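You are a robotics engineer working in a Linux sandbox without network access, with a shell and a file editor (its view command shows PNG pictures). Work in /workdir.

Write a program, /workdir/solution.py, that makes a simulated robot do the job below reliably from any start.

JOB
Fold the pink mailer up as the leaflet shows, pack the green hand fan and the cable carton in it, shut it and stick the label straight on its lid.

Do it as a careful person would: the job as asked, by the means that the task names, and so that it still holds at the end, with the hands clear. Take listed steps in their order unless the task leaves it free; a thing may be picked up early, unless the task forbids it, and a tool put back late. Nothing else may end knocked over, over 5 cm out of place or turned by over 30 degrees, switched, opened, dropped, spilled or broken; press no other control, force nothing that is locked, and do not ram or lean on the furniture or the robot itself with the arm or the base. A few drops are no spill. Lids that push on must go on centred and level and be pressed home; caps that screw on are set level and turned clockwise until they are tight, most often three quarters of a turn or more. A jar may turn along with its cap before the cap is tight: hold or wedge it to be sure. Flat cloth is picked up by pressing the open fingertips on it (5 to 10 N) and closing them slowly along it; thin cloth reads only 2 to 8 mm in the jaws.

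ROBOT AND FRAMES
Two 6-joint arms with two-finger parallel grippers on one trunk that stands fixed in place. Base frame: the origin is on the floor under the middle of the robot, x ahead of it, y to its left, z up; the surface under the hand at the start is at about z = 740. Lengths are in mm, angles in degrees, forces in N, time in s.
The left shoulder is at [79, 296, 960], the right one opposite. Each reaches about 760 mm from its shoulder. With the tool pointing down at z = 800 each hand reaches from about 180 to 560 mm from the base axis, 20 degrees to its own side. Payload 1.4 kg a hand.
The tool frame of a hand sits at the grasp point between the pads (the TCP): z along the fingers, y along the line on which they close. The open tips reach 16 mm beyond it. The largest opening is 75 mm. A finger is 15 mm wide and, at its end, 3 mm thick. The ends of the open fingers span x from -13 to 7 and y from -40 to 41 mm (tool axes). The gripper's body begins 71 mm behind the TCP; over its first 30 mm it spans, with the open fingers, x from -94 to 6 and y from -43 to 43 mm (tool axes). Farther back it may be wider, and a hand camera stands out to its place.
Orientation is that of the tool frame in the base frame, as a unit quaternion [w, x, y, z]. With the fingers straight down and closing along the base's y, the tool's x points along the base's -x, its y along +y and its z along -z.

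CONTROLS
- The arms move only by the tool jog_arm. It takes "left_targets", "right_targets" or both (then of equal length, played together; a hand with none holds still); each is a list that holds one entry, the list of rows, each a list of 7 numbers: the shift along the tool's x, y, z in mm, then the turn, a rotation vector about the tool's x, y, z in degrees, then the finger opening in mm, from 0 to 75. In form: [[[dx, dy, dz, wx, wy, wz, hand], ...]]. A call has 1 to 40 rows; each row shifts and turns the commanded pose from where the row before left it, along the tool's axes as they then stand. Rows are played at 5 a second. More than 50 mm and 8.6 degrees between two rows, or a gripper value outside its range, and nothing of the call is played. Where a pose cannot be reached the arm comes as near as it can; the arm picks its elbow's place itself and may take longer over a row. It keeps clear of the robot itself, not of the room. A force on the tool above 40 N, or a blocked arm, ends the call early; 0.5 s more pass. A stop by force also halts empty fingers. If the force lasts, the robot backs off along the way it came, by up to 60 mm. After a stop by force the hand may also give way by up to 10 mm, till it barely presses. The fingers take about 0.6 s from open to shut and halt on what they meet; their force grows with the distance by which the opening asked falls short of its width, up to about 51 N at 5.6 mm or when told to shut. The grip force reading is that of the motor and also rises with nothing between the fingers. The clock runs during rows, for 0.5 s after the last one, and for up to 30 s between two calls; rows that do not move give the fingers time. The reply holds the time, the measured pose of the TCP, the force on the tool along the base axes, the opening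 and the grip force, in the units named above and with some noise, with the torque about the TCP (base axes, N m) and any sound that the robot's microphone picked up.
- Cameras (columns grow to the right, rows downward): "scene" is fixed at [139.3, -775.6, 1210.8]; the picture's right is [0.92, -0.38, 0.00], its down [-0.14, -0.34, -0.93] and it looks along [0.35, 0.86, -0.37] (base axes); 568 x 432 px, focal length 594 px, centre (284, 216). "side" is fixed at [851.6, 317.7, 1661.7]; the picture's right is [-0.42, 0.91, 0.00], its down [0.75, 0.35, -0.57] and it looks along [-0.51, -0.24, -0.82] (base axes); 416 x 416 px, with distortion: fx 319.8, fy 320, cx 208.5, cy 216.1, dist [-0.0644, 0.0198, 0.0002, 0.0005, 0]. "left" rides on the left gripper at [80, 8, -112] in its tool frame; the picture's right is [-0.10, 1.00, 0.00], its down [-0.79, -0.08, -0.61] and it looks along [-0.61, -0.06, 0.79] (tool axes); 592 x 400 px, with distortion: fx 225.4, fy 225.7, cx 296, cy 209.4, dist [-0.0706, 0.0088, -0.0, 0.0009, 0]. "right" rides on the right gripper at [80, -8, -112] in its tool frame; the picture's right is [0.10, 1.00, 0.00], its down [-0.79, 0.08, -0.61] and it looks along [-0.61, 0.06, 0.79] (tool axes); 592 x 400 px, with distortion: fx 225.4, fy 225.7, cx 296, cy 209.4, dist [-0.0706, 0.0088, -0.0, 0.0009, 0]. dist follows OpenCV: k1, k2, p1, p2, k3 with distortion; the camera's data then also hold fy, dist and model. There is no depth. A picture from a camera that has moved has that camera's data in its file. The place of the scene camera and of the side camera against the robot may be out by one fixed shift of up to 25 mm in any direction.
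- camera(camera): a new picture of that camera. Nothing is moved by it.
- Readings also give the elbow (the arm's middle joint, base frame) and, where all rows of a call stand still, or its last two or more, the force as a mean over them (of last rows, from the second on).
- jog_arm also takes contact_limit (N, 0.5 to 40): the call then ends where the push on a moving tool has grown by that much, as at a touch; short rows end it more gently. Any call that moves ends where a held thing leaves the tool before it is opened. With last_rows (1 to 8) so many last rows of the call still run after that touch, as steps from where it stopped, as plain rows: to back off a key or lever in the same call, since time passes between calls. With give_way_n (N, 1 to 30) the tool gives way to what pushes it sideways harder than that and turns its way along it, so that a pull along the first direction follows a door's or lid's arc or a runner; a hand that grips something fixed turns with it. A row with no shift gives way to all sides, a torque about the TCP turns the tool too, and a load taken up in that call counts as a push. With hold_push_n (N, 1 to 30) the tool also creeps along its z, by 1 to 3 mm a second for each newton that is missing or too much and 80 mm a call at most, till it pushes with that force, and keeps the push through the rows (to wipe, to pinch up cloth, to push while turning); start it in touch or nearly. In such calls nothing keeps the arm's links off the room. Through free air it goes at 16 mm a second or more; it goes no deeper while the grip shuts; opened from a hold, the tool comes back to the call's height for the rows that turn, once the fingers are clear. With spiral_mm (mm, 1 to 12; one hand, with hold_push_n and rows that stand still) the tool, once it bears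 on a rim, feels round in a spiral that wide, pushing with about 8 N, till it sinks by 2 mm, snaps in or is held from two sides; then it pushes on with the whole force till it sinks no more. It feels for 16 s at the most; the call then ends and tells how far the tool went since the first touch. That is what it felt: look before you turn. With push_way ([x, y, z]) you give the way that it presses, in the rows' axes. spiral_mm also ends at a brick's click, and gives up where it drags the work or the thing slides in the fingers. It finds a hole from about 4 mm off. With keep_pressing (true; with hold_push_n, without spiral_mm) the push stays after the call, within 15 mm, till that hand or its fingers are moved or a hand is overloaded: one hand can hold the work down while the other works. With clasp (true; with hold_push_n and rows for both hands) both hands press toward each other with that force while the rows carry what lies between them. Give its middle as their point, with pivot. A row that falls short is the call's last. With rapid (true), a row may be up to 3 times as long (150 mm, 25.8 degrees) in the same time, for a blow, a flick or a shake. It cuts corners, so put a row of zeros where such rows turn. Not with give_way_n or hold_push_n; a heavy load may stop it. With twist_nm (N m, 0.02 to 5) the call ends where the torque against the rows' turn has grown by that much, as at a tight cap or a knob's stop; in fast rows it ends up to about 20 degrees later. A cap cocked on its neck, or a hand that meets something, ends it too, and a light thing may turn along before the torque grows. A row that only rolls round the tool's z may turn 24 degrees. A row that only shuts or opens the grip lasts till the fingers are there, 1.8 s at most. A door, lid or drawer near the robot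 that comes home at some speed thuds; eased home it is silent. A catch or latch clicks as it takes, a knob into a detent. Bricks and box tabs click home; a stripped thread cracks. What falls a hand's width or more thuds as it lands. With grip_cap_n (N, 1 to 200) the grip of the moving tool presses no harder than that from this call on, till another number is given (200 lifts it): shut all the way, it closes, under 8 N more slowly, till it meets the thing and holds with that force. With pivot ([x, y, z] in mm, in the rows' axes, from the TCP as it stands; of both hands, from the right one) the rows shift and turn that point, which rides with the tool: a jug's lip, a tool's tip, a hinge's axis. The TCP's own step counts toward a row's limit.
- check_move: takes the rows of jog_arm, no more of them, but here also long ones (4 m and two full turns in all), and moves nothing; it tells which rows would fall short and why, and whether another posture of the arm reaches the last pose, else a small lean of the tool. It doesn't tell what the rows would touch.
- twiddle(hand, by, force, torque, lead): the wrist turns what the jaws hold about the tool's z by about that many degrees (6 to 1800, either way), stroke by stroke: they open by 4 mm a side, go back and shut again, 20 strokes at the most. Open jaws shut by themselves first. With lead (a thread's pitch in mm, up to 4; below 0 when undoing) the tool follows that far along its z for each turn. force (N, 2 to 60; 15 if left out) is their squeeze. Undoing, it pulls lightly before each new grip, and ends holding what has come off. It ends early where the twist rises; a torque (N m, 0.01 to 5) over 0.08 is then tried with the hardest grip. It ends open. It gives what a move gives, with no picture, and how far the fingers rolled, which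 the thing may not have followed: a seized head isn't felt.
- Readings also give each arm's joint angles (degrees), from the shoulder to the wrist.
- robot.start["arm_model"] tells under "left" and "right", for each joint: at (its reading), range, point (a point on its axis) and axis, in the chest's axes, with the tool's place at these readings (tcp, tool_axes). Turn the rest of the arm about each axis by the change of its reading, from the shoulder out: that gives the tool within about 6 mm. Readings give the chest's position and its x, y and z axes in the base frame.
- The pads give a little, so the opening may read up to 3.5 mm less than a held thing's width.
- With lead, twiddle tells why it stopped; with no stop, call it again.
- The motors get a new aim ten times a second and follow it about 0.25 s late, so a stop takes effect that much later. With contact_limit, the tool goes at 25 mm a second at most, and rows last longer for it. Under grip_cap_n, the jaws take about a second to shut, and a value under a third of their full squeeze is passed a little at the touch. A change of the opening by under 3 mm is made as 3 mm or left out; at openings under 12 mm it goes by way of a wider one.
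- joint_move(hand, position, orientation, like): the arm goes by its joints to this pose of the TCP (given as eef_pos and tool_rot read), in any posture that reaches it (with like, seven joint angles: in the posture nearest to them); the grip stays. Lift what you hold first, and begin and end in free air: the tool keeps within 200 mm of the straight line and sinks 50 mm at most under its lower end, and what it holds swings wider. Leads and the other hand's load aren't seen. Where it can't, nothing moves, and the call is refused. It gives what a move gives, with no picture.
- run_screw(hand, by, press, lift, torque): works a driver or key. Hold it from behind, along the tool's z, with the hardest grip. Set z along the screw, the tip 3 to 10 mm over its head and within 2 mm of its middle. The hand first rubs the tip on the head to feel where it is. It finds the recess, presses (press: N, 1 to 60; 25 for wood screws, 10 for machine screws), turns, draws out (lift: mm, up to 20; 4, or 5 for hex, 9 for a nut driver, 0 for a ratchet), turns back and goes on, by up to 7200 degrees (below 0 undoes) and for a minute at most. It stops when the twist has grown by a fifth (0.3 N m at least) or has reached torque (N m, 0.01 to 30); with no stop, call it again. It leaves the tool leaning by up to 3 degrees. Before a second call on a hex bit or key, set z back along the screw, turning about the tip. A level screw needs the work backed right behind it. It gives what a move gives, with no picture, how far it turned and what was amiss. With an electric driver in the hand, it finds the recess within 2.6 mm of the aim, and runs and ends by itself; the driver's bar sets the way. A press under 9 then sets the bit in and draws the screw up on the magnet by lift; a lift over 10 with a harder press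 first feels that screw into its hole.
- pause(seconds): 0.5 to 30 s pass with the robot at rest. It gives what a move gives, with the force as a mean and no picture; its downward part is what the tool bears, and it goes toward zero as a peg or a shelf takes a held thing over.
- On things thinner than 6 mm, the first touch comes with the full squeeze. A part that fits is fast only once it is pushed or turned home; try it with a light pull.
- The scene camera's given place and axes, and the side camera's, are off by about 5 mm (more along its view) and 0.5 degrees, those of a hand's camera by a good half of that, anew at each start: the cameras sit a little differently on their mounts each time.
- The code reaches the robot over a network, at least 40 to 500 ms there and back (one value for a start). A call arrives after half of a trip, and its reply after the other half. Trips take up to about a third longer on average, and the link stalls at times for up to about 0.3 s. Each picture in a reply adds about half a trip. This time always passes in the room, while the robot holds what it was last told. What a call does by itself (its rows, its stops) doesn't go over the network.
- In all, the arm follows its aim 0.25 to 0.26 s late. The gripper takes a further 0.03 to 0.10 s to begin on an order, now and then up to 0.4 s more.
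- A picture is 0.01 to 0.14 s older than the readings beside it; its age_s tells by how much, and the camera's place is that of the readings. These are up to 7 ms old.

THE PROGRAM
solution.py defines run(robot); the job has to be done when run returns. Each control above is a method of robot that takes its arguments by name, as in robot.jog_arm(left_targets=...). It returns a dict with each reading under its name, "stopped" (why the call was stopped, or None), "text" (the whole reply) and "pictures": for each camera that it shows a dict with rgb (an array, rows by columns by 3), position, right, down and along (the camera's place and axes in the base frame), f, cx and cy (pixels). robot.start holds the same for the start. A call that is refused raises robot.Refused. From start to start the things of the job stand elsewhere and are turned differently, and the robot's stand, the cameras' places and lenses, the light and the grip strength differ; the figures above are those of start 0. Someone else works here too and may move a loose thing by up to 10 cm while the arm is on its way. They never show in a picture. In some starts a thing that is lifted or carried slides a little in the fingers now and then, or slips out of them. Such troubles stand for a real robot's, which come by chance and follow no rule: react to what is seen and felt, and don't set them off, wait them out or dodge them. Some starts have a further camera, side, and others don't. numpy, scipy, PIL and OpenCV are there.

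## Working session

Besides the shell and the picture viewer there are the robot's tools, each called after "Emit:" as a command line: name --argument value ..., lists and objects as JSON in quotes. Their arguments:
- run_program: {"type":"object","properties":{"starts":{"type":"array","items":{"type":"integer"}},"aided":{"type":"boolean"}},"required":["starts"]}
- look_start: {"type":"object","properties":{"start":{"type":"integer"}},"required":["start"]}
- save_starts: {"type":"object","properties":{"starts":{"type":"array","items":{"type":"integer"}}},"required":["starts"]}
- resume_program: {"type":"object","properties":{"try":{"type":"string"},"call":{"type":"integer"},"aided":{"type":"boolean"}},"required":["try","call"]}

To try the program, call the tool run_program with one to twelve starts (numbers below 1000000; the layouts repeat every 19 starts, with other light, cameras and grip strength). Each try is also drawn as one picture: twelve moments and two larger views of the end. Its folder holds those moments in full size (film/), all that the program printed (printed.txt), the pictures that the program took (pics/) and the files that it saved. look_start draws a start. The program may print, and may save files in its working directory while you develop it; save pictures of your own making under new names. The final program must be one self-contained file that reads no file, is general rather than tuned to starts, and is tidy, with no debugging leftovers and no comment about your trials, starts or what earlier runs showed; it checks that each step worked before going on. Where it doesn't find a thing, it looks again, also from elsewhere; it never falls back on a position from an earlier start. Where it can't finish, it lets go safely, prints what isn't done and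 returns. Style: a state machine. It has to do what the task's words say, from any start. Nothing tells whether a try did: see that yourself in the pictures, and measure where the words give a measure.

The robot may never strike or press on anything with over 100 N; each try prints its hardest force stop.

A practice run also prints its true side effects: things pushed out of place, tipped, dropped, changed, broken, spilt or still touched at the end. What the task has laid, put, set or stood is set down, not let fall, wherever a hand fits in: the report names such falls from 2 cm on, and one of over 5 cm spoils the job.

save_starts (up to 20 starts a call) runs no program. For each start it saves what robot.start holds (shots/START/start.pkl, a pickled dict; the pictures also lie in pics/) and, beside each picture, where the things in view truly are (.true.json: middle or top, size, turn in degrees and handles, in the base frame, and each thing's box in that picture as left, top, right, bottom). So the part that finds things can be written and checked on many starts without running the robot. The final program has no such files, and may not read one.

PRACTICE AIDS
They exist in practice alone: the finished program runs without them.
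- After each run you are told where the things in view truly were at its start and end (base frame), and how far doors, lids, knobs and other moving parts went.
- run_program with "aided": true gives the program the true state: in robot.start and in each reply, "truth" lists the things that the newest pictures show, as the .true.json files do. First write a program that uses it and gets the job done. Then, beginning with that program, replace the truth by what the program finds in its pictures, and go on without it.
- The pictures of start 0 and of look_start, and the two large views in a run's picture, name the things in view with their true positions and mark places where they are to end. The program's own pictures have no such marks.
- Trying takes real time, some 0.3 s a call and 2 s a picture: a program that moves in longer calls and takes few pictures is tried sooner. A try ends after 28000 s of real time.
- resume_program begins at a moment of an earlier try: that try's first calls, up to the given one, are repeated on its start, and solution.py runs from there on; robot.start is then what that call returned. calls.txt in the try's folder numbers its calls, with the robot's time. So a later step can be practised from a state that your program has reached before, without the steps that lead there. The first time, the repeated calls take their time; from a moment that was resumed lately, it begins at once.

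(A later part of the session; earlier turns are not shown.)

```bash
cd /workdir; cat p/a_geo.py p/b_mailer.py p/f_ways.py p/g_goods.py
```

```text
"""Fold a roll-end mailer, pack a fan and a carton in it, shut it and label it.

Lengths are in mm, angles in degrees, forces in N. Poses are 4 x 4 matrices. The mailer's frame
lies under the middle of its base, with X toward the lid, Y to the left and Z up.
"""
import re
from typing import NamedTuple

import cv2
import numpy as np
from scipy.ndimage import map_coordinates
from scipy.sparse.csgraph import dijkstra
from scipy.spatial.transform import Rotation

HANDS = ('left', 'right')
SIDE = {'left': 1, 'right': -1}
OTHER = {'left': 'right', 'right': 'left'}
TABLE = 740.
EYE = np.eye(4)


class Trouble(Exception):
    """A step did not go as it should."""


# ---------------------------------------------------------------- geometry

def sind(a):
    return np.sin(np.radians(a))


def cosd(a):
    return np.cos(np.radians(a))


def norm(v):
    return np.linalg.norm(v, axis=-1)


def unit(v):
    v = np.asarray(v, float)
    return v / (norm(v)[..., None] + 1e-12)


def wrap(a, period=360):
    return (a + period / 2) % period - period / 2


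def rot(axis, deg):
    """Turn about 'x', 'y' or 'z'; an array of angles gives a stack of matrices."""
    k = 'xyz'.index(axis)
    i, j = (k + 1) % 3, (k + 2) % 3
    R = np.zeros(np.shape(deg) + (3, 3))
    R[..., k, k] = 1
    R[..., i, i] = R[..., j, j] = cosd(deg)
    R[..., j, i] = sind(deg)
    R[..., i, j] = -R[..., j, i]
    return R


def from_rotvec(v):
    return cv2.Rodrigues(np.radians(np.asarray(v, float)))[0]


def to_rotvec(R):
    return np.degrees(Rotation.from_matrix(R).as_rotvec())


def pose(R=np.eye(3), p=(0, 0, 0)):
    T = np.eye(4)
    T[:3, :3], T[:3, 3] = R, p
    return T


def shift(x=0., y=0., z=0.):
    return pose(p=(x, y, z))


def on_table(x, y, yaw, z=0.):
    return pose(rot('z', yaw), (x, y, TABLE + z))


def yaw_of(T):
    return np.degrees(np.arctan2(T[1, 0], T[0, 0]))


def inv(T):
    return pose(T[:3, :3].T, -T[:3, :3].T @ T[:3, 3])


def apply(T, points):
    return np.asarray(points, float) @ T[:3, :3].T + T[:3, 3]


def blend(A, B, t):
    R = A[:3, :3] @ from_rotvec(t * to_rotvec(A[:3, :3].T @ B[:3, :3]))
    return pose(R, A[:3, 3] + t * (B[:3, 3] - A[:3, 3]))


def inside(outline, points):
    """Which 2D points lie in the polygon."""
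    a, b = outline[None], np.roll(outline, -1, 0)[None]
    x, y = points[:, :1], points[:, 1:2]
    slope = (b[..., 0] - a[..., 0]) / (b[..., 1] - a[..., 1] + 1e-9)
    crossed = ((a[..., 1] > y) != (b[..., 1] > y)) & (x < a[..., 0] + (y - a[..., 1]) * slope)
    return crossed.sum(1) % 2 == 1


# ---------------------------------------------------------------- the arms' kinematics

JOINT_RANGE = np.array([[-148, 173], [-88, 118], [22, 175], [-88, 88], [2, 178], [-118, 118]], float)
JOINT_STIFFNESS = np.array([80, 80, 80, 10, 10, 10.])  # N m per radian
LINKS = np.array([[0, 0, 0], [20.1, 0, 0], [0, 0, 264], [-60, 0, 244.9], [0, 0, 74.4], [0, 0, 0]])
WRIST_TO_TCP = np.array([44.1, 0, 165.8])
TIP = np.array([0, 0, 16.])
DOWN = np.diag([-1., 1, -1])


def shoulder(hand):
    return np.array([60, 300 * SIDE[hand], 960.])


def chain(hand, q):
    """Origin, axis and orientation of each of the six joints; q may be a stack of postures."""
    s = -SIDE[hand]
    R, p, joints = np.eye(3), shoulder(hand), []
    for j, (axis, sign, zero) in enumerate(zip('zyyyxz', (s, 1, 1, 1, s, s), (0, 0, 0, 0, 90, 0))):
        p = p + R @ LINKS[j]
        R = R @ rot(axis, sign * (q[..., j] - zero))
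        joints.append((p, sign * R[..., 'xyz'.index(axis)], R))
    return joints


def fk(hand, q):
    p, _, R = chain(hand, q)[-1]
    return pose(R, p + R @ WRIST_TO_TCP)


def ik(hand, T):
    """Joint angles for a tool pose; one that is too far away gives an elbow angle out of range."""
    s = -SIDE[hand]
    wrist = T[:3, 3] - T[:3, :3] @ WRIST_TO_TCP - shoulder(hand)
    azimuth = np.degrees(np.arctan2(wrist[1], wrist[0]))
    M = rot('z', -azimuth) @ T[:3, :3]
    pitch = np.arctan2(M[0, 2], M[2, 2]) % (2 * np.pi)
    yaw = np.degrees(np.arcsin(np.clip(-M[1, 2], -1, 1)))
    roll = np.degrees(np.arctan2(M[1, 0], M[1, 1]))
    r = np.hypot(*wrist[:2]) - LINKS[1, 0] - LINKS[4, 2] * np.sin(pitch)
    z = wrist[2] - LINKS[4, 2] * np.cos(pitch)
    upper, fore = norm(LINKS[2]), norm(LINKS[3])
    c = (r * r + z * z - upper ** 2 - fore ** 2) / (2 * upper * fore)
    bend = np.arccos(np.clip(c, -1, 1))
    q1 = np.degrees(np.arctan2(r, z) - np.arctan2(fore * np.sin(bend), upper + fore * np.cos(bend)))
    q2 = np.degrees(bend + np.arctan2(-LINKS[3, 0], LINKS[3, 2])) - 500 * max(c - 1, 0)
    return np.array([s * azimuth, q1, q2, np.degrees(pitch) - q1 - q2, 90 + s * yaw, s * roll])


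def joint_margin(q):
    return np.minimum(q - JOINT_RANGE[:, 0], JOINT_RANGE[:, 1] - q).min(-1)


def read_pose(reply, hand):
    R = Rotation.from_quat(np.roll(reply[hand + '_tool_rot'], -1)).as_matrix()
    return pose(R, reply[hand + '_eef_pos'])


def gravity_torque(hand, q):
    """Torque of the arm's own weight about each joint, in N m."""
    joints = chain(hand, q)
    masses = np.array([0, 1.2, 1., .45, .35, .9])
    offsets = [[0, 0, 0], [0, 0, 130], [-50, 0, 120], [0, 0, 55], [0, 0, 5], [5, 0, 70]]
    centres = np.array([p + R @ o for (p, _, R), o in zip(joints, offsets)])
    torque = np.zeros(6)
    for j in range(1, 5):
        origin, axis, _ = joints[j]
        arm = masses[j:] @ (centres[j:] - origin)
        torque[j] = 9.81e-3 * (arm[0] * axis[1] - arm[1] * axis[0])
    return torque


def lean(tail, deg, camera):
    """Tool that leans by deg with its tail toward one azimuth; upright, its camera is toward the other."""
    return rot('z', tail) @ rot('y', deg) @ rot('z', camera - 180 - tail) @ DOWN


class Way(NamedTuple):
    """A tool pose and finger opening, perhaps with a force to exert at a point."""
    pose: np.ndarray
    grip: float = 0.
    point: np.ndarray = np.zeros(3)
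    force: np.ndarray = np.zeros(3)

    def moved(self, T):
        return Way(T @ self.pose, self.grip, apply(T, self.point), T[:3, :3] @ self.force)

    def backed(self, mm):
        return Way(self.pose @ shift(z=-mm), self.grip)

    def gripping(self, grip):
        return self._replace(grip=grip)

    def pushing(self, *force):
        return self._replace(force=np.array(force, float))

    def mirrored(self):
        M = np.diag([1., -1, 1, 1])
        return Way(M @ self.pose @ M, self.grip, self.point * [1, -1, 1], self.force * [1, -1, 1])


def way(point, R, grip=0., at=TIP, force=(0, 0, 0)):
    """The way that puts the tool's own point `at` on the given point."""
    point = np.array(point, float)
    return Way(pose(R, point - R @ np.array(at, float)), grip, point, np.array(force, float))


def pad(grip, finger):
    """End of the pad of the finger on the tool's +y (1) or -y (-1) side."""
    return np.array([0, finger * grip / 2, TIP[2]])


# ---------------------------------------------------------------- the mailer

CARD = 3.


class Panel(NamedTuple):
    """A flat part of the blank; a positive angle folds it up about its hinge."""
    parent: str
    hinge: np.ndarray
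    axis: np.ndarray
    outline: np.ndarray
    folds: tuple


def make_panels():
    panels = {}

    def add(name, parent, hinge, axis, outline, folds):
        panels[name] = Panel(parent, np.array([*hinge, CARD / 2]), np.array([*axis, 0.]),
                             np.array(outline, float), folds)

    def both(half):
        return half + [(x, -y) for x, y in half[::-1]]

    add('base', '', (0, 0), (0, 1), both([(-61.5, 113.3), (61.5, 113.3)]), (0, 1, 2, 3))
    add('front', 'base', (-61.5, 0), (0, 1),
        both([(-126, 4), (-130, 9), (-136.5, 10.7), (-136.5, 110), (-61.5, 110)]), (3, 4, 5))
    add('back', 'base', (61.5, 0), (0, -1), both([(61.5, 110), (136.5, 110)]), (0, 1, 2, 3))
    add('lid', 'back', (136.5, 0), (0, -1), both([(136.5, 102), (256.5, 102)]), (0, 1, 2, 3))
    add('tuck', 'lid', (256.5, 0), (0, -1),
        both([(256.5, 97.6), (305, 97.6), (314, 95.8), (320, 91.5), (324, 85.5), (325.8, 77)]), (11,))
    ear = [(64.3, 110), (64.3, 164), (67, 167), (118.5, 167), (132, 143), (134.5, 110)]
    wing = [(139, 102), (139.5, 112), (143, 122), (154.6, 139.3), (174.3, 156.7), (191, 168),
            (228.5, 168), (250, 102)]
    outer = [(-63.2, 113.3), (-63.2, 188.3), (63.2, 188.3), (63.2, 113.3)]
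    top = [(-59.3, 188.3), (-59.3, 195.3), (59.3, 195.3), (59.3, 188.3)]
    inner = [(-59.2, 195.3), (-56.4, 267), (-44, 267), (-42, 270), (-22, 270), (-20, 267),
             (20, 267), (22, 270), (42, 270), (44, 267), (56.4, 267), (59.2, 195.3)]
    for hand, s in SIDE.items():
        for name, parent, outline, folds in (
                ('front ear', 'front', [(-x, y) for x, y in ear], (5,)),
                ('back ear', 'back', ear, (5,)),
                ('wing', 'lid', wing, (7,)),
                ('outer', 'base', outer, (1, 3)),
                ('top', f'{hand} outer', top, (1, 3)),
                ('inner', f'{hand} top', inner, (11,))):
            add(f'{hand} {name}', parent, (0, s * outline[0][1]), (s, 0),
                [(x, s * y) for x, y in outline], folds)
    return panels


PANELS = make_panels()
HINGES = list(PANELS)[1:]
FLAT = dict.fromkeys(HINGES, 0.)


def panel_poses(base, angles):
    """Pose of every panel's flat coordinates."""
    poses = {'base': base}
    for name in HINGES:
        panel = PANELS[name]
        R = from_rotvec(panel.axis * angles[name])
        poses[name] = poses[panel.parent] @ pose(R, panel.hinge - R @ panel.hinge)
    return poses


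def lineage(name):
    """The hinges between a panel and the base."""
    return [] if name == 'base' else [name] + lineage(PANELS[name].parent)


# ---------------------------------------------------------------- ways of the left hand in the mailer's frame

FINGER_CORNERS = np.array([(x, y, z) for z in np.arange(16, -20, -3.)
                           for x in (7, np.interp(z, [-20, 16], [-38, -8]))
                           for y in (0, np.interp(z, [-20, 16], [7.3, 3]))])


def along(x, table):
    """Interpolate the other columns of a table by its first."""
    table = np.array(table, float)
    return [np.interp(x, table[:, 0], column) for column in table.T[1:]]


def against(panel, angles, spot, R, grip=0., finger=-1, force=0., within=False):
    """A finger that touches the outer face of a panel, or the inner, its tip near a spot of the flat outline."""
    T = panel_poses(EYE, angles)[panel]
    if within:
        T = T @ shift(z=CARD) @ np.diag([1., 1, -1, 1])
    point, inward = apply(T, [*spot, 0]), T[:3, 2]
    fingers = [finger] if grip else [1, -1]
    corners = np.vstack([(FINGER_CORNERS + [0, grip / 2, 0]) * [1, s, 1] for s in fingers])
    flat = apply(inv(T) @ way(point, R, grip, pad(grip, finger)).pose, corners)
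    touching = inside(PANELS[panel].outline, flat[:, :2]) | (corners[:, 2] == TIP[2])
    return way(point - inward * flat[touching, 2].max(), R, grip, pad(grip, finger), inward * force)


def pinching(panel, angles, spot, tail, grip=0.):
    """Fingers about a panel, with the tool's tail toward an azimuth in the panel's plane."""
    z, y = -np.array([cosd(tail), sind(tail), 0]), np.array([0, 0, -1.])
    return Way(panel_poses(EYE, angles)[panel] @ pose(np.c_[np.cross(y, z), y, z], (*spot, CARD / 2)), grip)


class Edge(NamedTuple):
    """A panel's cut edge, by which a pad can lift it about a hinge."""
    panel: str
    hinge: str
    spot: tuple
    push: float
    top: float

    def way(self, rise, push=0., away=0., depth=0.):
        """The pad at the edge, so far along its arc, pushing toward the hinge and bearing the fold."""
        fold = PANELS[self.hinge]
        arm = [*self.spot, -1] - fold.hinge
        R = rot('x', np.degrees(rise / arm[1]))
        lift = np.interp(rise, [0, 2.7, 14], [-3, 0, 1.6 * (push > 0)])
        return way(fold.hinge + R @ arm + [0, away, 0], lean(90, 12, 180), 50, pad(50, 1) - [0, 0, depth], R @ [0, -push, lift])


WING_EDGE = Edge('wing', 'left wing', (208, 168), 11, 63)
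FLAP_EDGE = Edge('inner', 'left top', (0, 267), 8, 80)
HOLD_LID = way((195, 85, CARD), lean(165, 15, 180), force=(0, -4, -20))
HOLD_FRONT = way((-85, 40, CARD), lean(180, 4, 90), force=(.5, 0, -14))
HOLD_BASE = way((-15, 30, CARD), lean(150, 12, 110), force=(0, 0, -20))
HOLD_FLAP = way((0, 177, CARD), lean(100, 28, 175), force=(0, 0, -20))


def at_edge(spot, camera, push=0.):
    """Shut fingertips on the table that press sideways against the blank's left edge."""
    R = lean(90, 3, camera)
    corners = np.array([(x, y, TIP[2]) for x in (-8, 7) for y in (-3, 3)])
    return way((*spot, -1), R, 0, corners[(corners @ R[1]).argmin()], (0, -push, 0))


def under_lid(angle, out=0.):
    """Shut fingers under the lid's left corner; they slide toward the back wall as it goes over."""
    R = lean(*along(angle, [(15, 102, 62, 180), (40, 104, 62, 180), (70, 92, 58, 180), (100, 88, 48, 180),
                            (135, 70, 18, 110)]))
    spot = along(angle, [(20, 247, 86), (45, 236, 86), (60, 236, 86), (115, 195, 65), (135, 150, 50)])
    return against('lid', {**FLAT, 'back': angle}, spot, R).moved(shift(y=out))


def on_back_wall(angle, force):
    w = against('back', {**FLAT, 'back': angle}, (126, 45), lean(60, 12, 105))
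    return w._replace(force=rot('y', 18) @ [0, 0, -force])


def wing_pinch(front=0., back=0., grip=0.):
    """The wing swivels in a light grip while the lid swings up, with the front wall flat on the table."""
    tail = np.interp(.7 * front + back, [0, 40, 60, 80], [97, 95, 85, 70])
    tipped = inv(panel_poses(EYE, {**FLAT, 'front': front})['front'])
    return pinching('left wing', {**FLAT, 'back': back, 'left wing': 45}, (205, 153), tail, grip).moved(tipped)


def on_front_wall(angle, force=0.):
    """The outer pad reaches a little past the front wall's top edge."""
    tilt, grip, Y = along(angle, [(30, 10, 50, -50), (100, 18, 30, -50)])
    slope = max(angle, 90 - tilt)
    edge = apply(panel_poses(EYE, {**FLAT, 'front': angle})['front'], (-136.5, Y, 0))
    push = np.clip(angle + 10, 55, 160)
    return way(edge + [11 * cosd(slope), 0, -11 * sind(slope)], lean(180, tilt, 90), grip, pad(grip, -1),
               (force * sind(push), 0, force * cosd(push)))


EAR_LEANS = {'front': [(-20, 108, 34, 226), (60, 120, 42, 230), (120, 115, 44, 228), (165, 100, 46, 212)],
             'back': [(0, 60, 28, 186), (30, 85, 41, 195), (60, 115, 48, 210), (90, 145, 48, 212),
                      (120, 178, 44, 210), (165, 185, 44, 205)]}


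def on_ear(wall, wall_angle, angle):
    """Shut fingertips low on the ear, where they hardly bear on its wall."""
    ear = f'left {wall} ear'
    return against(ear, {**FLAT, wall: wall_angle, ear: angle}, (79 if wall == 'back' else -79, 157),
                   lean(*along(angle, EAR_LEANS[wall])))


def on_wing(angle):
    return against('left wing', {**FLAT, 'back': 89, 'left wing': angle}, (205, 156), lean(150, 40, 210), within=True)


def astride(inner, z, outer, tilt=0, back=31, down=0.):
    """Fingers at the left side, leaning back from the lid: Y and height of the inner pad's end, Y of the outer one's."""
    grip = float(np.clip((outer - inner) / cosd(tilt), 0, 75))
    return way((-8, inner, z), rot('y', -back) @ lean(90, tilt, 180), grip, pad(grip, -1), (0, 0, -down))


HOLD_SIDE = way((-25, 158, CARD), lean(105, 30, 185), force=(0, 0, -18))
HOLD_WALL = way((-2, 110, 34), rot('y', -32) @ lean(90, 0, 180), force=(0, 0, -11))
ASIDE = way((0, 200, 120), lean(90, 20, 180))
ON_TOP = way((-4, 110, 79), lean(170, 8, 90))
AT_FOOT = astride(105, 18, 115)


FLAP_UP = [astride(Y, z, 0, *tilts) for Y, z, *tilts in (
    (286, 5, 45, 10), (262, 5, 45, 10), (250, 18, 46, 10), (242, 45, 48, 12), (212, 88, 48, 20), (175, 115, 42),
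    (133, 127, 28), (100, 124, 18), (76, 114, 16))]
FLAP_OVER = [astride(76, 114, Y, 16) for Y in (95, 115, 135, 148)] + [
    astride(Y, z, outer, tilt, down=2) for Y, z, outer, tilt in ((60, 104, 133, 14), (51, 90, 124, 10), (48, 77, 121, 5))]
FLAP_IN = [astride(Y, z, outer, down=down) for Y, z, outer, down in (
    (49, 62, 120, 2.5), (55, 48, 119, 2.5), (65, 36, 119, 2.5), (78, 30, 118, 2), (88, 19, 118, 1))]

HOLD_RIM = way((-10, 111.5, 79), lean(95, 38, 185), force=(0, 0, -15))
WING_LEANS = [(-12, 70, 45, 225), (20, 85, 45, 240), (55, 100, 45, 240), (90, 115, 45, 240), (120, 130, 45, 240),
              (150, 145, 45, 240), (176, 155, 47, 235)]


def behind_wing(angle, force=0.):
    angles = {**FLAT, 'back': 88, 'lid': -4 * (angle > 100), 'left wing': angle}
    return against('left wing', angles, (205, 155), lean(*along(angle, WING_LEANS)), force=force)


def tuck_pinch(tuck, grip=0.):
    return pinching('tuck', {**FLAT, 'back': 88, 'tuck': tuck}, (303, 20), 30, grip)


def on_tuck(lid, tuck, tool, grip=50.):
    """The upper fingertip of the hand that pinched the tuck, now open, on the tuck's outer face."""
    return against('tuck', {**FLAT, 'back': 88, 'lid': lid, 'tuck': tuck}, (289, 12), tuck_pinch(tool).pose[:3, :3], grip, 1)


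def on_lid(lid, force=0.):
    return against('lid', {**FLAT, 'back': 89, 'lid': lid}, (238, 10), lean(150, 12, 150), force=force)


LID_DOWN = [on_tuck(*key) for key in ((0, 72, 72, 20), (0, 76, 72, 35), (0, 82, 72), (0, 100, 66), (3, 118, 55), (12, 119, 50),
                                      (22, 119, 46), (32, 118, 43), (42, 117, 41), (52, 116, 40), (60, 114, 39), (68, 110, 38))]


# ---------------------------------------------------------------- the goods

class Goods(NamedTuple):
    """A thing to pack, in a frame on the table under its middle with x along it."""
    parts: list
    spot: tuple
    width: float
    packed: np.ndarray
    lean: float

    def blocks(self, T):
        return [block(T, *part) for part in self.parts]

    def balls(self):
        balls = []
        for low, high in self.parts:
            r = (high[2] - low[2]) / 2
            axes = [np.linspace(a + .8 * r, b - .8 * r, int((b - a) / r / 1.5) + 1) for a, b in zip(low[:2], high[:2])]
            balls += [(x, y, low[2] + r, r) for x in axes[0] for y in axes[1]]
        return np.array(balls)

    def grasp(self, camera, tilt):
        """Fingers on both long sides, with the camera toward one end and the tail leaning toward it."""
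        return way(self.spot, lean(camera, tilt, camera), self.width + 26)


GOODS = {'fan': Goods([((2, -46, 0), (95, 46, 42)), ((-95, -18, 0), (2, 18, 30))], (-30, 0, 10), 36,
                      pose(rot('y', -10) @ rot('z', -90), (2, 0, 10)), 0),
         'carton': Goods([((-37.5, -20, 0), (37.5, 20, 18))], (0, 0, 4), 40, pose(p=(2, 52, 31)), 22)}
```

```bash
cd /workdir; cat p/j_job.py
```

```text
# ---------------------------------------------------------------- the job

def sided(hand, w):
    return w if hand == 'left' else w.mirrored()


class Job:
    def __init__(self, robot):
        self.robot = robot
        self.tracker = Tracker(robot.start)
        self.arms = Arms(robot, self.tracker)
        self.holding = dict.fromkeys(HANDS)
        self.others = []
        self.things = {}

    @property
    def box(self):
        return self.tracker.box()

    def angle(self, hinge):
        return self.tracker.angles()[hinge]

    def obstacles(self):
        goods = [b for name, T in self.things.items() for b in GOODS[name].blocks(T)]
        return FURNITURE + self.others + goods + mailer_blocks(self.box, self.tracker.angles())

    def placed(self, hand, w):
        """A way of the left hand in the mailer's frame, as it is for this hand in the room."""
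        return sided(hand, w).moved(self.box)

    def goto(self, hand, w):
        self.arms.travel(hand, self.placed(hand, w), self.obstacles())

    def do(self, hand, ways, step=12., **options):
        self.arms.follow({hand: [self.placed(hand, w) for w in ways]}, step, **options)

    def hold(self, hand, w):
        """Press the mailer down with shut fingers."""
        if self.holding[hand] is w:
            return
        self.let_go(hand)
        if w is HOLD_WALL:
            self.goto(hand, Way(shift(z=62) @ w.pose, 40))
            self.do(hand, [Way(w.pose, 40)] + [Way(w.pose)] * 7 + [w], 10, grip_cap_n=20)
        else:
            self.goto(hand, Way(shift(z=25) @ w.pose))
            self.do(hand, [Way(shift(z=-1) @ w.pose), w], 10)
        self.holding[hand] = w
        self.show(hand, 'hold', '')  # dev

    def let_go(self, hand):
        if self.holding[hand] is not None:
            here = Way(self.arms.where(hand))
            if self.holding[hand] is HOLD_WALL:
                wide = here.gripping(36)
                self.arms.follow({hand: [here, wide, wide, wide, wide.moved(shift(z=65))]}, grip_cap_n=200)
            else:
                self.arms.follow({hand: [here, here.moved(shift(z=30))]})
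            self.holding[hand] = None

    def calibrate(self):
        tracker, start = self.tracker, self.robot.start
        for hand in HANDS:
            pic, reading = start['pictures'][hand], read_pose(start, hand)
            found = find_blank(pic, tracker.camera(hand, reading))
            if hand == 'left':
                for i, spread in enumerate((30, 30, 5)):
                    tracker.loosen(tracker.BOX.start + i, spread, found[i])
            tracker.update(hand, reading, 75, pic, (16, 12, 8, 5, 3, 3), found)
        self.bias = tracker.x[42:45] - np.array(self.robot.tbox)[[0, 1, 3]]; self.bias[2] = 0  # dev
        for w in (way((0, 150, 110), lean(90, 40, 180), 75), way((40, 170, 90), lean(0, 5, 100), 75),
                  way((-30, 110, 90), lean(90, 10, 140), 75)):
            for hand in HANDS:
                self.goto(hand, w)
                self.look(hand)

    def ease(self, hand, ways):
        """The least room, in degrees to a joint's end or in mm to the surroundings, along ways in the room."""
        Q = np.array([ik(hand, w.pose) for w in ways])
        gaps = clearances(*arm_balls(hand, Q, max(w.grip for w in ways)), FURNITURE[1:] + self.others)
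        return min(joint_margin(Q).min(), gaps.min())

    def drag(self, goal, spots):
        """Slide the mailer toward a pose, clamped between two fingertips."""
        path = [blend(self.box, goal, t) for t in np.linspace(0, 1, 7)]

        def best(hand, spot):
            options = [sided(hand, at_edge(spot, camera, 3.5)) for camera in (180, 205, 230, 255)]
            return max(((self.ease(hand, [w.moved(T) for T in path]), w) for w in options), key=lambda o: o[0])

        plans = [{h: best(h, spot) for h in HANDS} for spot in spots]
        plan = max(plans, key=lambda p: min(20, *(ease for ease, _ in p.values())))
        print('ease', [[round(e) for e, _ in p.values()] for p in plans])  # dev
        fingers = {h: w for h, (_, w) in plan.items()}

        def off(hand, out, up):
            return Way(self.box @ shift(0, out * SIDE[hand], up) @ fingers[hand].pose)

        for hand in HANDS:
            self.let_go(hand)
            self.arms.travel(hand, off(hand, 10, 30), self.obstacles())
            self.look(hand)
        path = [blend(self.box, goal, t) for t in np.linspace(0, 1, 7)]
        ways = {h: [off(h, 9, 8), off(h, 8, -3), w.moved(path[0])] for h, w in fingers.items()}
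        self.arms.follow(ways, 8)
        self.arms.follow({h: [w.moved(T) for T in path] for h, w in fingers.items()}, 12)
        lead = dict.fromkeys(HANDS, np.zeros(3))
        for _ in range(4):
            lags = [(goal @ w.pose - self.arms.where(h))[:2, 3] for h, w in fingers.items()]
            print('lag', lags, self.folds(''))  # dev
            lags = [np.array([lag[0], np.mean(lags, 0)[1], 0]) for lag in lags]
            if max(map(norm, lags)) < 4:
                break
            lead = {h: lead[h] + lag for h, lag in zip(HANDS, lags)}
            self.arms.follow({h: [w.moved(shift(*lead[h]) @ goal)] for h, w in fingers.items()}, 6)
        here = {h: Way(self.arms.where(h)) for h in HANDS}
        self.arms.follow({h: [w.moved(shift(0, 8 * SIDE[h], up)) for up in (0, 35)] for h, w in here.items()})
        for hand in HANDS:
            self.look(hand)
        self.show('left', 'drag', '')  # dev

    def edge_height(self, hand, edge):
        T = panel_poses(EYE, self.tracker.angles())[f'{hand} {edge.panel}']
        return apply(T, (edge.spot[0], edge.spot[1] * SIDE[hand], 0))[2]

    def lift_edge(self, hand, edge, enough):
        """Press a pad against a cut edge and carry the panel up by it, till the fold has taken a set."""
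        for _ in range(4):
            rest = self.edge_height(hand, edge)
            rest *= rest > 4
            depth = min(rest, 9)
            self.goto(hand, Way(shift(z=28) @ edge.way(rest, 0, 10, depth).pose, 50))
            self.look(hand)
            push = edge.push * (1 - depth / 20)
            self.do(hand, [Way(shift(z=12) @ edge.way(rest, 0, 8, depth).pose, 50), edge.way(rest, 0, 5, depth),
                           edge.way(rest, push, 0, depth)], 8)
            for rise in (3, 9):
                self.do(hand, [edge.way(rest + rise, push, 0, depth)], 3)
            self.do(hand, [edge.way(rise, push * np.interp(rise, [35, 80], [1, .45]), 0, depth)
                           for rise in np.arange(rest + 11, edge.top + 1, 4)], 8)
            self.show(hand, 'lifted')  # dev
            back = [edge.way(.5 * edge.top, .4 * push, 0, depth), Way(edge.way(.35 * edge.top, 0, 14, depth).pose, 50)]
            self.do(hand, back + [back[-1].moved(shift(z=30))])
            self.look(hand, f'{hand} {edge.panel}')
            self.show(hand, f'off {self.edge_height(hand, edge):.0f}')  # dev
            if self.edge_height(hand, edge) > enough:
                return
        raise Trouble(f'the {hand} {edge.panel} would not come up')

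    def raise_wall(self, wall, top):
        """Take the wing between the pads and swing the lid up about the front wall's fold or the back wall's."""
        pinch = wing_pinch()
        low = lambda Y, z: way((205, Y, z), pinch.pose[:3, :3], 40, pad(40, 1))
        self.goto('left', low(186, 25))
        self.look('left')
        self.do('left', [low(180, 3), low(140, 3), low(128, 20)], 10)
        self.do('left', [Way(pinch.pose @ shift(y=1.5 - grip / 2), grip) for grip in (30, 20, 10)] + [pinch] * 8, grip_cap_n=9)
        self.show('left', 'pinch')  # dev
        self.do('left', [wing_pinch(**{wall: a}) for a in np.linspace(0, top / 2, 4)])
        self.show('left', 'raised')  # dev
        self.do('left', [wing_pinch(**{wall: a}) for a in np.linspace(top / 2, top, 4)])
        self.show('left', 'raised')  # dev
        back = [wing_pinch(**{wall: a}) for a in np.linspace(top, .4 * top, 5)]
        self.do('left', back)
        wide = Way(back[-1].pose @ shift(y=15), 40)
        self.do('left', [back[-1].gripping(40), wide, wide, wide.backed(45)], grip_cap_n=200)
        self.show('left', 'open')  # dev
        if wall == 'front':
            self.arms.follow({'left': [Way(shift(y=45) @ self.arms.where('left'), 40)]})
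            self.let_go('right')
        self.look('left', wall, 'lid')
        self.show('left', 'off')  # dev

    def crease_back_wall(self):
        rest = self.angle('back') + .6 * self.angle('lid')
        self.goto('left', under_lid(rest - 11, 105))
        self.look('left')
        self.do('left', [under_lid(a) for a in np.linspace(rest - 11, 135, 11)] + [on_back_wall(135, 3)], 15)
        self.show('left', 'over')  # dev
        self.do('left', [on_back_wall(148, 16)])
        self.robot.pause(seconds=6)
        self.robot.camera(camera='scene'); self.show('left', 'pressed')  # dev
        back = [under_lid(a) for a in np.linspace(135, 68, 7)]
        self.do('left', [on_back_wall(135, 3)] + back + [under_lid(68, 105)], 15)
        self.look('left', 'back', 'lid')
        self.show('left', 'off')  # dev

    def crease_front_wall(self):
        rest = self.angle('front')
        start = on_front_wall(rest).moved(shift(x=-10))
        self.goto('left', start.moved(shift(z=20)))
        self.look('left')
        self.do('left', [start] + [on_front_wall(a, np.interp(a, [30, 60], [4.5, 3])) for a in np.linspace(rest, 135, 14)])
        self.show('left', 'over')  # dev
        self.do('left', [on_front_wall(150, 15)])
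        self.robot.pause(seconds=6)
        self.robot.camera(camera='scene'); self.show('left', 'pressed')  # dev
        back = [on_front_wall(a) for a in (140, 120, 100, 80, 66)]
        self.do('left', back + [back[-1].moved(shift(z=35))])
        self.look('left', 'front')
        self.show('left', 'off')  # dev

    def fold_ear(self, hand, wall):
        wall_angle, rest = self.angle(wall), self.angle(f'{hand} {wall} ear')
        start = on_ear(wall, wall_angle, rest - 12)
        self.goto(hand, start.moved(shift(0, 25, 15)))
        self.look(hand)
        self.do(hand, [on_ear(wall, wall_angle, a) for a in np.linspace(rest - 12, 165, 15)])
        back = [on_ear(wall, wall_angle, a).moved(shift(z=30 * (wall == 'back'))) for a in (145, 125, 105, 85, 62)]
        self.do(hand, back + [back[-1].backed(50)])
        self.look(hand, f'{hand} {wall} ear', wall)
        self.show(hand, 'off')  # dev

    def right_walls(self, hand):
        start = on_front_wall(62).moved(shift(x=-6))
        self.goto(hand, start.moved(shift(z=20)))
        self.do(hand, [start, on_front_wall(80, 1), on_front_wall(92, 1), on_front_wall(80), start, start.moved(shift(z=30))], 5)
        self.look(hand, 'front')
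        self.show(hand, 'righted')  # dev
        self.goto(hand, under_lid(66, 105))
        self.look(hand)
        self.do(hand, [under_lid(a) for a in (66, 80, 88, 88, 80)] + [under_lid(76, 105)], 8)
        self.look(hand, 'back')
        self.show(hand, 'righted')  # dev

    def flatten_wing(self):
        start = on_wing(self.angle('left wing') + 14)
        self.goto('left', start)
        self.look('left')
        self.do('left', [start] + [on_wing(a) for a in (10, -10, -35)], 8)
        self.peek('left', 'flat', 'back lid Lwin')  # dev
        self.do('left', [on_wing(a) for a in (-10, 10, 25)])
        self.look('left', 'left wing')
        self.show('left', 'off')  # dev

    def roll_side(self, hand):
        self.goto(hand, FLAP_UP[0].moved(shift(z=25)))
        self.do(hand, FLAP_UP, 10)
        self.peek(hand, 'pushed')  # dev
        self.do(hand, FLAP_OVER, 8)
        self.peek(hand, 'level')  # dev
        self.seat_tabs(hand)

    def seat_tabs(self, hand):
        self.do(hand, FLAP_IN, 5)
        for _ in range(5):
            self.do(hand, [AT_FOOT.gripping(0)] * 6, grip_cap_n=40)
            self.robot.camera(camera=hand); self.show(hand, 'shut ' + tab(self, hand), 'front back')  # dev
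            if self.arms.width(hand) < 12:
                break
            self.do(hand, [AT_FOOT.gripping(self.arms.width(hand) + 5)] * 3)
        else:
            raise Trouble('the side wall is jammed')
        slack = AT_FOOT.gripping(self.arms.width(hand) + 1.3)
        self.do(hand, [slack] * 5 + [slack.pushing(3, 0, -10)] * 3, 8, grip_cap_n=200)
        self.robot.camera(camera=hand); self.show(hand, 'down ' + tab(self, hand), 'front back')  # dev
        self.do(hand, [astride(95, 16, 125, down=5)] * 2 + [astride(95, 98, 125)], 10)
        self.peek(hand, 'off')  # dev
        self.goto(hand, ON_TOP.moved(shift(z=20)))
        self.look(hand)
        self.do(hand, [ON_TOP] + [ON_TOP.pushing(0, 0, -f) for f in (8, 8, 26, 26, 26, 0)] + [ON_TOP.moved(shift(z=30))], 10)
        self.peek(hand, 'pressed')  # dev

    def pick(self, name, grasp):
        goods, arms = GOODS[name], self.arms
        T = self.things[name]
        w = grasp.moved(T)
        arms.travel('left', w.moved(shift(z=55)), self.obstacles())
        arms.follow({'left': [w] + [w.gripping(0)] * 7}, 10, grip_cap_n=35)
        self.show('left', 'shut', '')  # dev
        del self.things[name]
        balls = goods.balls()
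        arms.load['left'] = np.c_[apply(inv(grasp.pose), balls[:, :3]), balls[:, 3]]
        arms.follow({'left': [w.gripping(0).moved(shift(z=60))]})

    def put(self, name, grasp, T, height):
        goods, arms = GOODS[name], self.arms
        w = grasp.gripping(0).moved(T)
        arms.travel('left', w.moved(shift(z=height)), self.obstacles())
        self.peek('left', 'above', 'back lid')  # dev
        arms.follow({'left': [w.moved(shift(z=15)), w, w]}, 10)
        self.peek('left', 'down', 'back lid')  # dev
        arms.load['left'] = NO_LOAD
        free = w.gripping(goods.width + 9)
        arms.follow({'left': [free] * 4 + [free.moved(shift(z=height))]}, 10, grip_cap_n=200)
        self.things[name] = T
        self.peek('left', 'put', 'back lid')  # dev
        print(self.robot.thing(name))  # dev

    def pack(self, name):
        goods = GOODS[name]
        grasp = goods.grasp(180, goods.lean)
        options = [self.things[name] @ pose(rot('z', a)) for a in ((0, 180) if name == 'carton' else (0,))]
        self.things[name] = max(options, key=lambda T: joint_margin(ik('left', T @ grasp.pose)))
        self.pick(name, grasp)
        self.put(name, grasp, self.box @ goods.packed, 95)

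    def fold_wing(self, hand):
        start = behind_wing(self.angle(f'{hand} wing') - 14)
        self.goto(hand, start.moved(shift(5, 30, 10)))
        self.look(hand)
        self.do(hand, [start] + [behind_wing(a, 1) for a in np.linspace(5, 176, 14)] + [behind_wing(176, 2)] * 3)
        self.peek(hand, 'flat', 'back lid Lwin Rwin')  # dev
        self.do(hand, [behind_wing(a) for a in (160, 140, 120, 105, 90, 75, 62)] + [behind_wing(62).backed(40)])
        self.look(hand, f'{hand} wing')
        self.show(hand, 'off', 'back lid Lwin Rwin')  # dev

    def shut_lid(self):
        self.goto('left', tuck_pinch(0, 40).backed(65))
        self.look('left', 'lid')
        self.do('left', [tuck_pinch(0, 40)] + [tuck_pinch(0)] * 7, grip_cap_n=15)
        self.do('left', [tuck_pinch(a) for a in np.linspace(0, 72, 7)])
        self.peek('left', 'bent', 'lid tuck Lwin Rwin')  # dev
        for i in range(0, 12, 2):
            self.do('left', LID_DOWN[i:i + 2], 8, grip_cap_n=200)
            self.peek('left', 'down', 'lid tuck Lwin Rwin')  # dev
        self.do('left', [LID_DOWN[-1].backed(50)])
        self.look('left', 'lid')
        self.show('left', 'off', 'lid tuck Lwin Rwin')  # dev

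    def press_lid(self):
        lid = self.angle('lid')
        self.goto('left', on_lid(lid - 12))
        self.do('left', [on_lid(a) for a in np.linspace(lid, 90, 4)] + [on_lid(90, 15)] * 4)
        self.peek('left', 'pressed', 'lid tuck Lwin Rwin')  # dev
        self.do('left', [on_lid(90), on_lid(70)])
        self.look('left', 'lid')
        self.show('left', 'off', 'lid tuck Lwin Rwin')  # dev
```

```bash
cd /workdir; cat p/e_arms.py p/x_dev.py p/y_exp.py
```

```text
# ---------------------------------------------------------------- motion

class Arms:
    """Moves the hands through true poses, by way of the tracker's model of the arms' errors."""

    def __init__(self, robot, tracker):
        self.robot, self.tracker = robot, tracker
        self.reply = robot.start
        self.aim = {h: read_pose(self.reply, h) for h in HANDS}
        self.grip = {h: float(np.clip(self.reply[h + '_width'], 0, 75)) for h in HANDS}
        self.load = dict.fromkeys(HANDS, NO_LOAD)
        self.clicks = 0

    def reading(self, hand):
        return read_pose(self.reply, hand)

    def where(self, hand):
        return self.tracker.true_pose(hand, self.reading(hand))

    def width(self, hand):
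        return self.reply[hand + '_width']

    def balls(self, hand):
        return arm_balls(hand, ik(hand, self.where(hand)), self.grip[hand], self.load[hand])

    def aim_for(self, hand, w):
        """The command that gives the way's pose, led beyond it so that the soft joints exert its force."""
        T = self.tracker.command(hand, w.pose)
        if not w.force.any():
            return T
        q = ik(hand, T)
        point = apply(T @ inv(w.pose), w.point)
        torque = np.array([axis @ np.cross(point - origin, w.force) for origin, axis, _ in chain(hand, q)])
        return fk(hand, q + np.degrees(torque / 1000 / JOINT_STIFFNESS))

    def rows(self, aims, step=15., turn=5.):
        """Rows of at most so much that lead one hand or both through lists of (aim, opening)."""
        aims = {h: [(self.aim[h], 0)] + aims[h] for h in aims}
        rows = {h: [] for h in aims}
        for legs in zip(*[zip(a, a[1:]) for a in aims.values()]):
            moves = [inv(A) @ B for (A, _), (B, _) in legs]
            n = int(max(max(norm(D[:3, 3]) / step, norm(to_rotvec(D[:3, :3])) / turn) for D in moves)) + 1
            for hand, ((A, _), (B, grip)) in zip(aims, legs):
                rows[hand] += [(blend(A, B, (i + 1) / n), grip) for i in range(n)]
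        return rows

    def follow(self, ways, step=15., turn=5., **options):
        """Straight moves through the ways of one hand or both."""
        self.play(self.rows({h: [(self.aim_for(h, w), w.grip) for w in ways[h]] for h in ways}, step, turn), **options)

    def travel(self, hand, w, blocks, step=40.):
        """Go to a way on a path that keeps clear of the blocks and of the other arm."""
        other = self.balls(OTHER[hand])
        widest = max(w.grip, self.grip[hand])

        def gaps(Q):
            return clearances(*arm_balls(hand, Q, widest, self.load[hand]), blocks, other)

        start, goal = ik(hand, self.tracker.true_pose(hand, self.aim[hand])), ik(hand, w.pose)
        if joint_margin(goal) < 0:
            raise Trouble(f'the {hand} arm cannot reach that far')
        path = [ik(hand, self.tracker.command(hand, fk(hand, q))) for q in find_path(hand, start, goal, gaps)]
        rows = []
        for a, b in zip(path, path[1:]):
            fine = [fk(hand, q) for q in np.linspace(a, b, 11)]
            moves = [inv(A) @ B for A, B in zip(fine, fine[1:])]
            n = int(10 * max(max(norm(D[:3, 3]) / step, norm(to_rotvec(D[:3, :3])) * 5 / step) for D in moves)) + 1
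            rows += [(fk(hand, q), w.grip) for q in [*np.linspace(a, b, n + 1)[1:], b]]
        self.play({hand: rows})

    def play(self, rows, **options):
        """Send (aim, opening) rows; raises Trouble if the robot ends them early."""
        for hand in rows:
            if min(joint_margin(ik(hand, T)) for T, _ in rows[hand]) < -2:
                raise Trouble(f'the {hand} arm cannot make that move')
        done = 0
        while done < max(map(len, rows.values())):
            targets = {}
            for hand in rows:
                steps = []
                for T, grip in rows[hand][done:done + 40]:
                    D = inv(self.aim[hand]) @ T
                    steps.append([*map(float, D[:3, 3]), *map(float, to_rotvec(D[:3, :3])), float(grip)])
                    self.aim[hand], self.grip[hand] = T, grip
                targets[hand + '_targets'] = [steps]
            self.reply = self.robot.jog_arm(**targets, **options)
            self.clicks += self.reply['text'].count('click')
            stop = self.reply['stopped'] or 'out of reach' * ('out of reach' in self.reply['text'])
            if not stop:
                done += 40
                continue
            meant, self.aim = self.aim, {h: self.reading(h) for h in HANDS}
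            slip = re.search(r'row (\d+) .*held thing left', stop)
            if not slip or any(len(self.load[h]) for h in rows):
                raise Trouble(f'the move was stopped: {stop}')
            done += int(slip[1])
            self.play(self.rows({h: [rows[h][done - 1] if h in rows else (meant[h], self.grip[h])] for h in HANDS}))

# ================================================================ development only
import pickle, glob, copy, os, traceback
np.set_printoptions(suppress=True, precision=1, linewidth=200)
SHORT = {h: (h[0].upper() + {'front ear': 'fe', 'back ear': 'be'}.get(h.split(' ', 1)[1], h.split()[-1][:3]) if ' ' in h else h) for h in HINGES}
LONG = {v: k for k, v in SHORT.items()}


def truth_of(reply):
    out = {}
    for t in reply.get('truth', []):
        n = t['name'].replace('pink mailer ', '')
        for a, b in ((' wall top', ' top'), (' lid wing', ' wing'), (' wall', ''), (' flap', ''), ('pink mailer', 'box'), ('green hand ', ''), ('cable ', '')):
            n = n.replace(a, b)
        out[n] = t
    return out


class Spy:
    def __init__(s, robot):
        s.robot, s.start, s.Refused, s.n, s.log, s.ang, s.seen, s.tbox, s.things, s.job, s.snaps = robot, robot.start, getattr(robot, 'Refused', Exception), 0, [], dict(FLAT), set(), None, {}, None, {}
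        s.note(robot.start)
        if RESUME: s.start = dict(s.start, pictures=pickle.load(open('/workdir/shots/2/start.pkl', 'rb'))['pictures'])

    def note(s, r):
        tr = truth_of(r); s.seen = set(tr); s.things.update(tr)
        s.ang = {k: tr[k]['now'] if k in tr and 'now' in tr[k] else s.ang[k] for k in HINGES}
        if 'box' in tr: s.tbox = [*tr['box']['centre'], wrap(tr['box']['yaw'] + 90), tr['box']['tilt']]

    def thing(s, n):
        t = s.things[n]; B = on_table(*np.array(s.tbox)[[0, 1, 3]]); return n + ('' if n in s.seen else '?'), apply(inv(B), t['centre']).round(), round(wrap(t['yaw'] - s.tbox[3])), t['tilt']

    def __getattr__(s, name):
        def call(**kw):
            r = getattr(s.robot, name)(**kw); s.n += 1; s.note(r); j = s.job
            ex = [x for x in r['text'].split('\n') if x and not x.startswith(('left_', 'right_', 'time', 'chest', 'stops so', 'left joints', 'right joints'))]
            if ex and name != 'camera': print('  NOTE', s.n, ex)
            s.log.append(dict(n=s.n, call=name, kw=kw if name == 'camera' else None, r=r, ang=s.ang, seen=s.seen, tbox=s.tbox, x=j.tracker.x.copy(), P=j.tracker.P.astype(np.float64) if name == 'camera' else None, aim=dict(j.arms.aim), rows=kw, arms=j.arms.reply if name == 'camera' else None))
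            if name == 'camera': s.log[-1]['arms'] = {k: v for k, v in j.arms.reply.items() if k != 'pictures'}
            return r
        return call


class Dev(Job):
    def snapshot(s, tag=''):
        spy = s.robot; skip = ('robot', 'tracker', 'arms')
        plain = lambda o: {k: ({a: b for a, b in v.items() if a != 'pictures'} if k == 'reply' else v) for k, v in o.__dict__.items() if k not in skip}
        spy.snaps[spy.n] = freeze(copy.deepcopy(dict(job=plain(s), tracker=plain(s.tracker), arms=plain(s.arms), spy={k: getattr(spy, k) for k in ('n', 'ang', 'tbox', 'things')})))
        if tag: print(f'== {tag} @{spy.n} t={s.arms.reply["time_s"]:.0f}', s.folds())

    def restore(s, run, n):
        d = thaw(pickle.load(open(glob.glob(f'/workdir/runs/{run}_*')[0] + '/snaps.pkl', 'rb'))[n])
        s.__dict__.update(d['job']); s.tracker.__dict__.update(d['tracker']); s.arms.__dict__.update(d['arms']); s.robot.__dict__.update(d['spy'])

    def know(s):
        th = s.robot.things
        for n in ('fan', 'carton'): s.things[n] = on_table(*(np.array(th[n]['centre'][:2]) + s.bias[:2]), th[n]['yaw'] + 90 * (n == 'fan'))
        L = on_table(*(np.array(th['label']['centre'][:2]) + s.bias[:2]), th['label']['yaw'] + 90); s.label = L @ shift(z=75)
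        s.others = [block(L, (-28, -62, 0), (95, 62, 76))]

    def folds(s, names=None):
        spy = s.robot; names = [LONG[k] for k in names.split() if k != 'box'] if names is not None else [k for k in HINGES if abs(spy.ang[k]) > 2.5]
        return ' '.join(f"{SHORT[k]}={spy.ang[k]:.0f}{'' if k in spy.seen else '?'}" for k in names) + f" box{[round(v) for v in spy.tbox] if spy.tbox else ''}"

    def show(s, hand, tag='', names=None):
        a = s.arms; B = inv(s.box); p = apply(B @ a.where(hand), TIP); e = p - apply(B @ s.tracker.true_pose(hand, a.aim[hand]), TIP); r = lambda v: np.round(v).astype(int)
        print(f"#{s.robot.n} {tag} {hand[0]}{r(p)} e{r(e)} F{r(a.reply[hand + '_ft_force'])} w{a.width(hand):.0f}", s.folds(names)); s.snapshot()

    def peek(s, hand, tag='', names=None):
        spy = s.robot; seen = set()
        for cam in (hand, OTHER[hand], 'side', 'scene')[:2 if QUICK else 4]: spy.camera(camera=cam); seen |= spy.seen
        spy.seen = seen; H = hand[0].upper(); s.show(hand, tag, names or f'front back {H}fe {H}be {H}win {H}out {H}top {H}inn')

    def look(s, hand, *need):
        "truth-assisted"
        spy, t = s.robot, s.tracker; pic = spy.camera(camera=hand)['pictures'][hand]
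        for cam in ('scene', 'side'):
            if {'box', *need} - spy.seen: seen = spy.seen; spy.camera(camera=cam); spy.seen |= seen
        for k in HINGES: t.loosen(t.index(k), .4 if k in spy.seen else 5, spy.ang[k])
        tb = np.array(spy.tbox)[[0, 1, 3]] + s.bias; moved = np.abs(tb - t.x[42:45]) > [2.5, 2.5, 1.2]
        for k in range(3): t.loosen(42 + k, [1., 1., .4][k], tb[k] if moved.any() else None) if moved.any() else None
        t.P[42:45, 42:45] += np.diag([.5, .5, .2]) ** 2
        t.update(hand, s.arms.reading(hand), s.arms.width(hand), pic)
        for k in HINGES: t.x[t.index(k)] = spy.ang[k]


TUPLES = {c.__name__: c for c in (Way, Block)}
def freeze(o):
    if type(o).__name__ in TUPLES: return {'__t': type(o).__name__, 'v': freeze(list(o))}
    if isinstance(o, dict): return {k: freeze(v) for k, v in o.items()}
    return [freeze(v) for v in o] if isinstance(o, list) else o
def thaw(o):
    if isinstance(o, dict): return TUPLES[o['__t']](*thaw(o['v'])) if '__t' in o else {k: thaw(v) for k, v in o.items()}
    return [thaw(v) for v in o] if isinstance(o, list) else o


def run(robot):
    spy = Spy(robot); j = spy.job = Dev(spy)
    if RESUME: j.restore(*RESUME); j.holding = {h: w and next(v for k, v in globals().items() if k.startswith('HOLD_') and norm(v.point - w.point) < 15) for h, w in j.holding.items()}
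    try: experiment(j)
    except Trouble as e: print('TROUBLE', spy.n, e, [f.name for f in traceback.extract_tb(e.__traceback__)][1:])
    finally:
        if not DRY: j.snapshot('end'); pickle.dump(spy.log, open('log.pkl', 'wb')); pickle.dump(spy.snaps, open('snaps.pkl', 'wb'))
DRY = QUICK = False


def tab(j, h):
    o, t, i = [j.robot.ang[f'{h} {k}'] for k in ('outer', 'top', 'inner')]
    return 'Y%.2f Z%.2f w%.1f g%.1f' % (113.3 + 75 * cosd(o) + 7 * cosd(o + t) + 74.7 * cosd(o + t + i), 1.5 + 75 * sind(o) + 7 * sind(o + t) + 74.7 * sind(o + t + i), j.arms.width(h), j.arms.reply[h + '_grasp_force'])
RESUME=('077',225)
def experiment(j):
    global QUICK; QUICK=True
    j.things={}; j.know()
    j.pack('fan'); j.pack('carton')
    j.hold('left',HOLD_RIM); j.fold_wing('right')
    j.hold('right',HOLD_RIM); j.let_go('left'); j.fold_wing('left')
    j.shut_lid(); j.press_lid(); j.let_go('right')
    for h in HANDS: j.goto(h,ASIDE); j.look(h)
    QUICK=False; j.peek('left','done','front back lid tuck Lwin Rwin Ltop Rtop')
```

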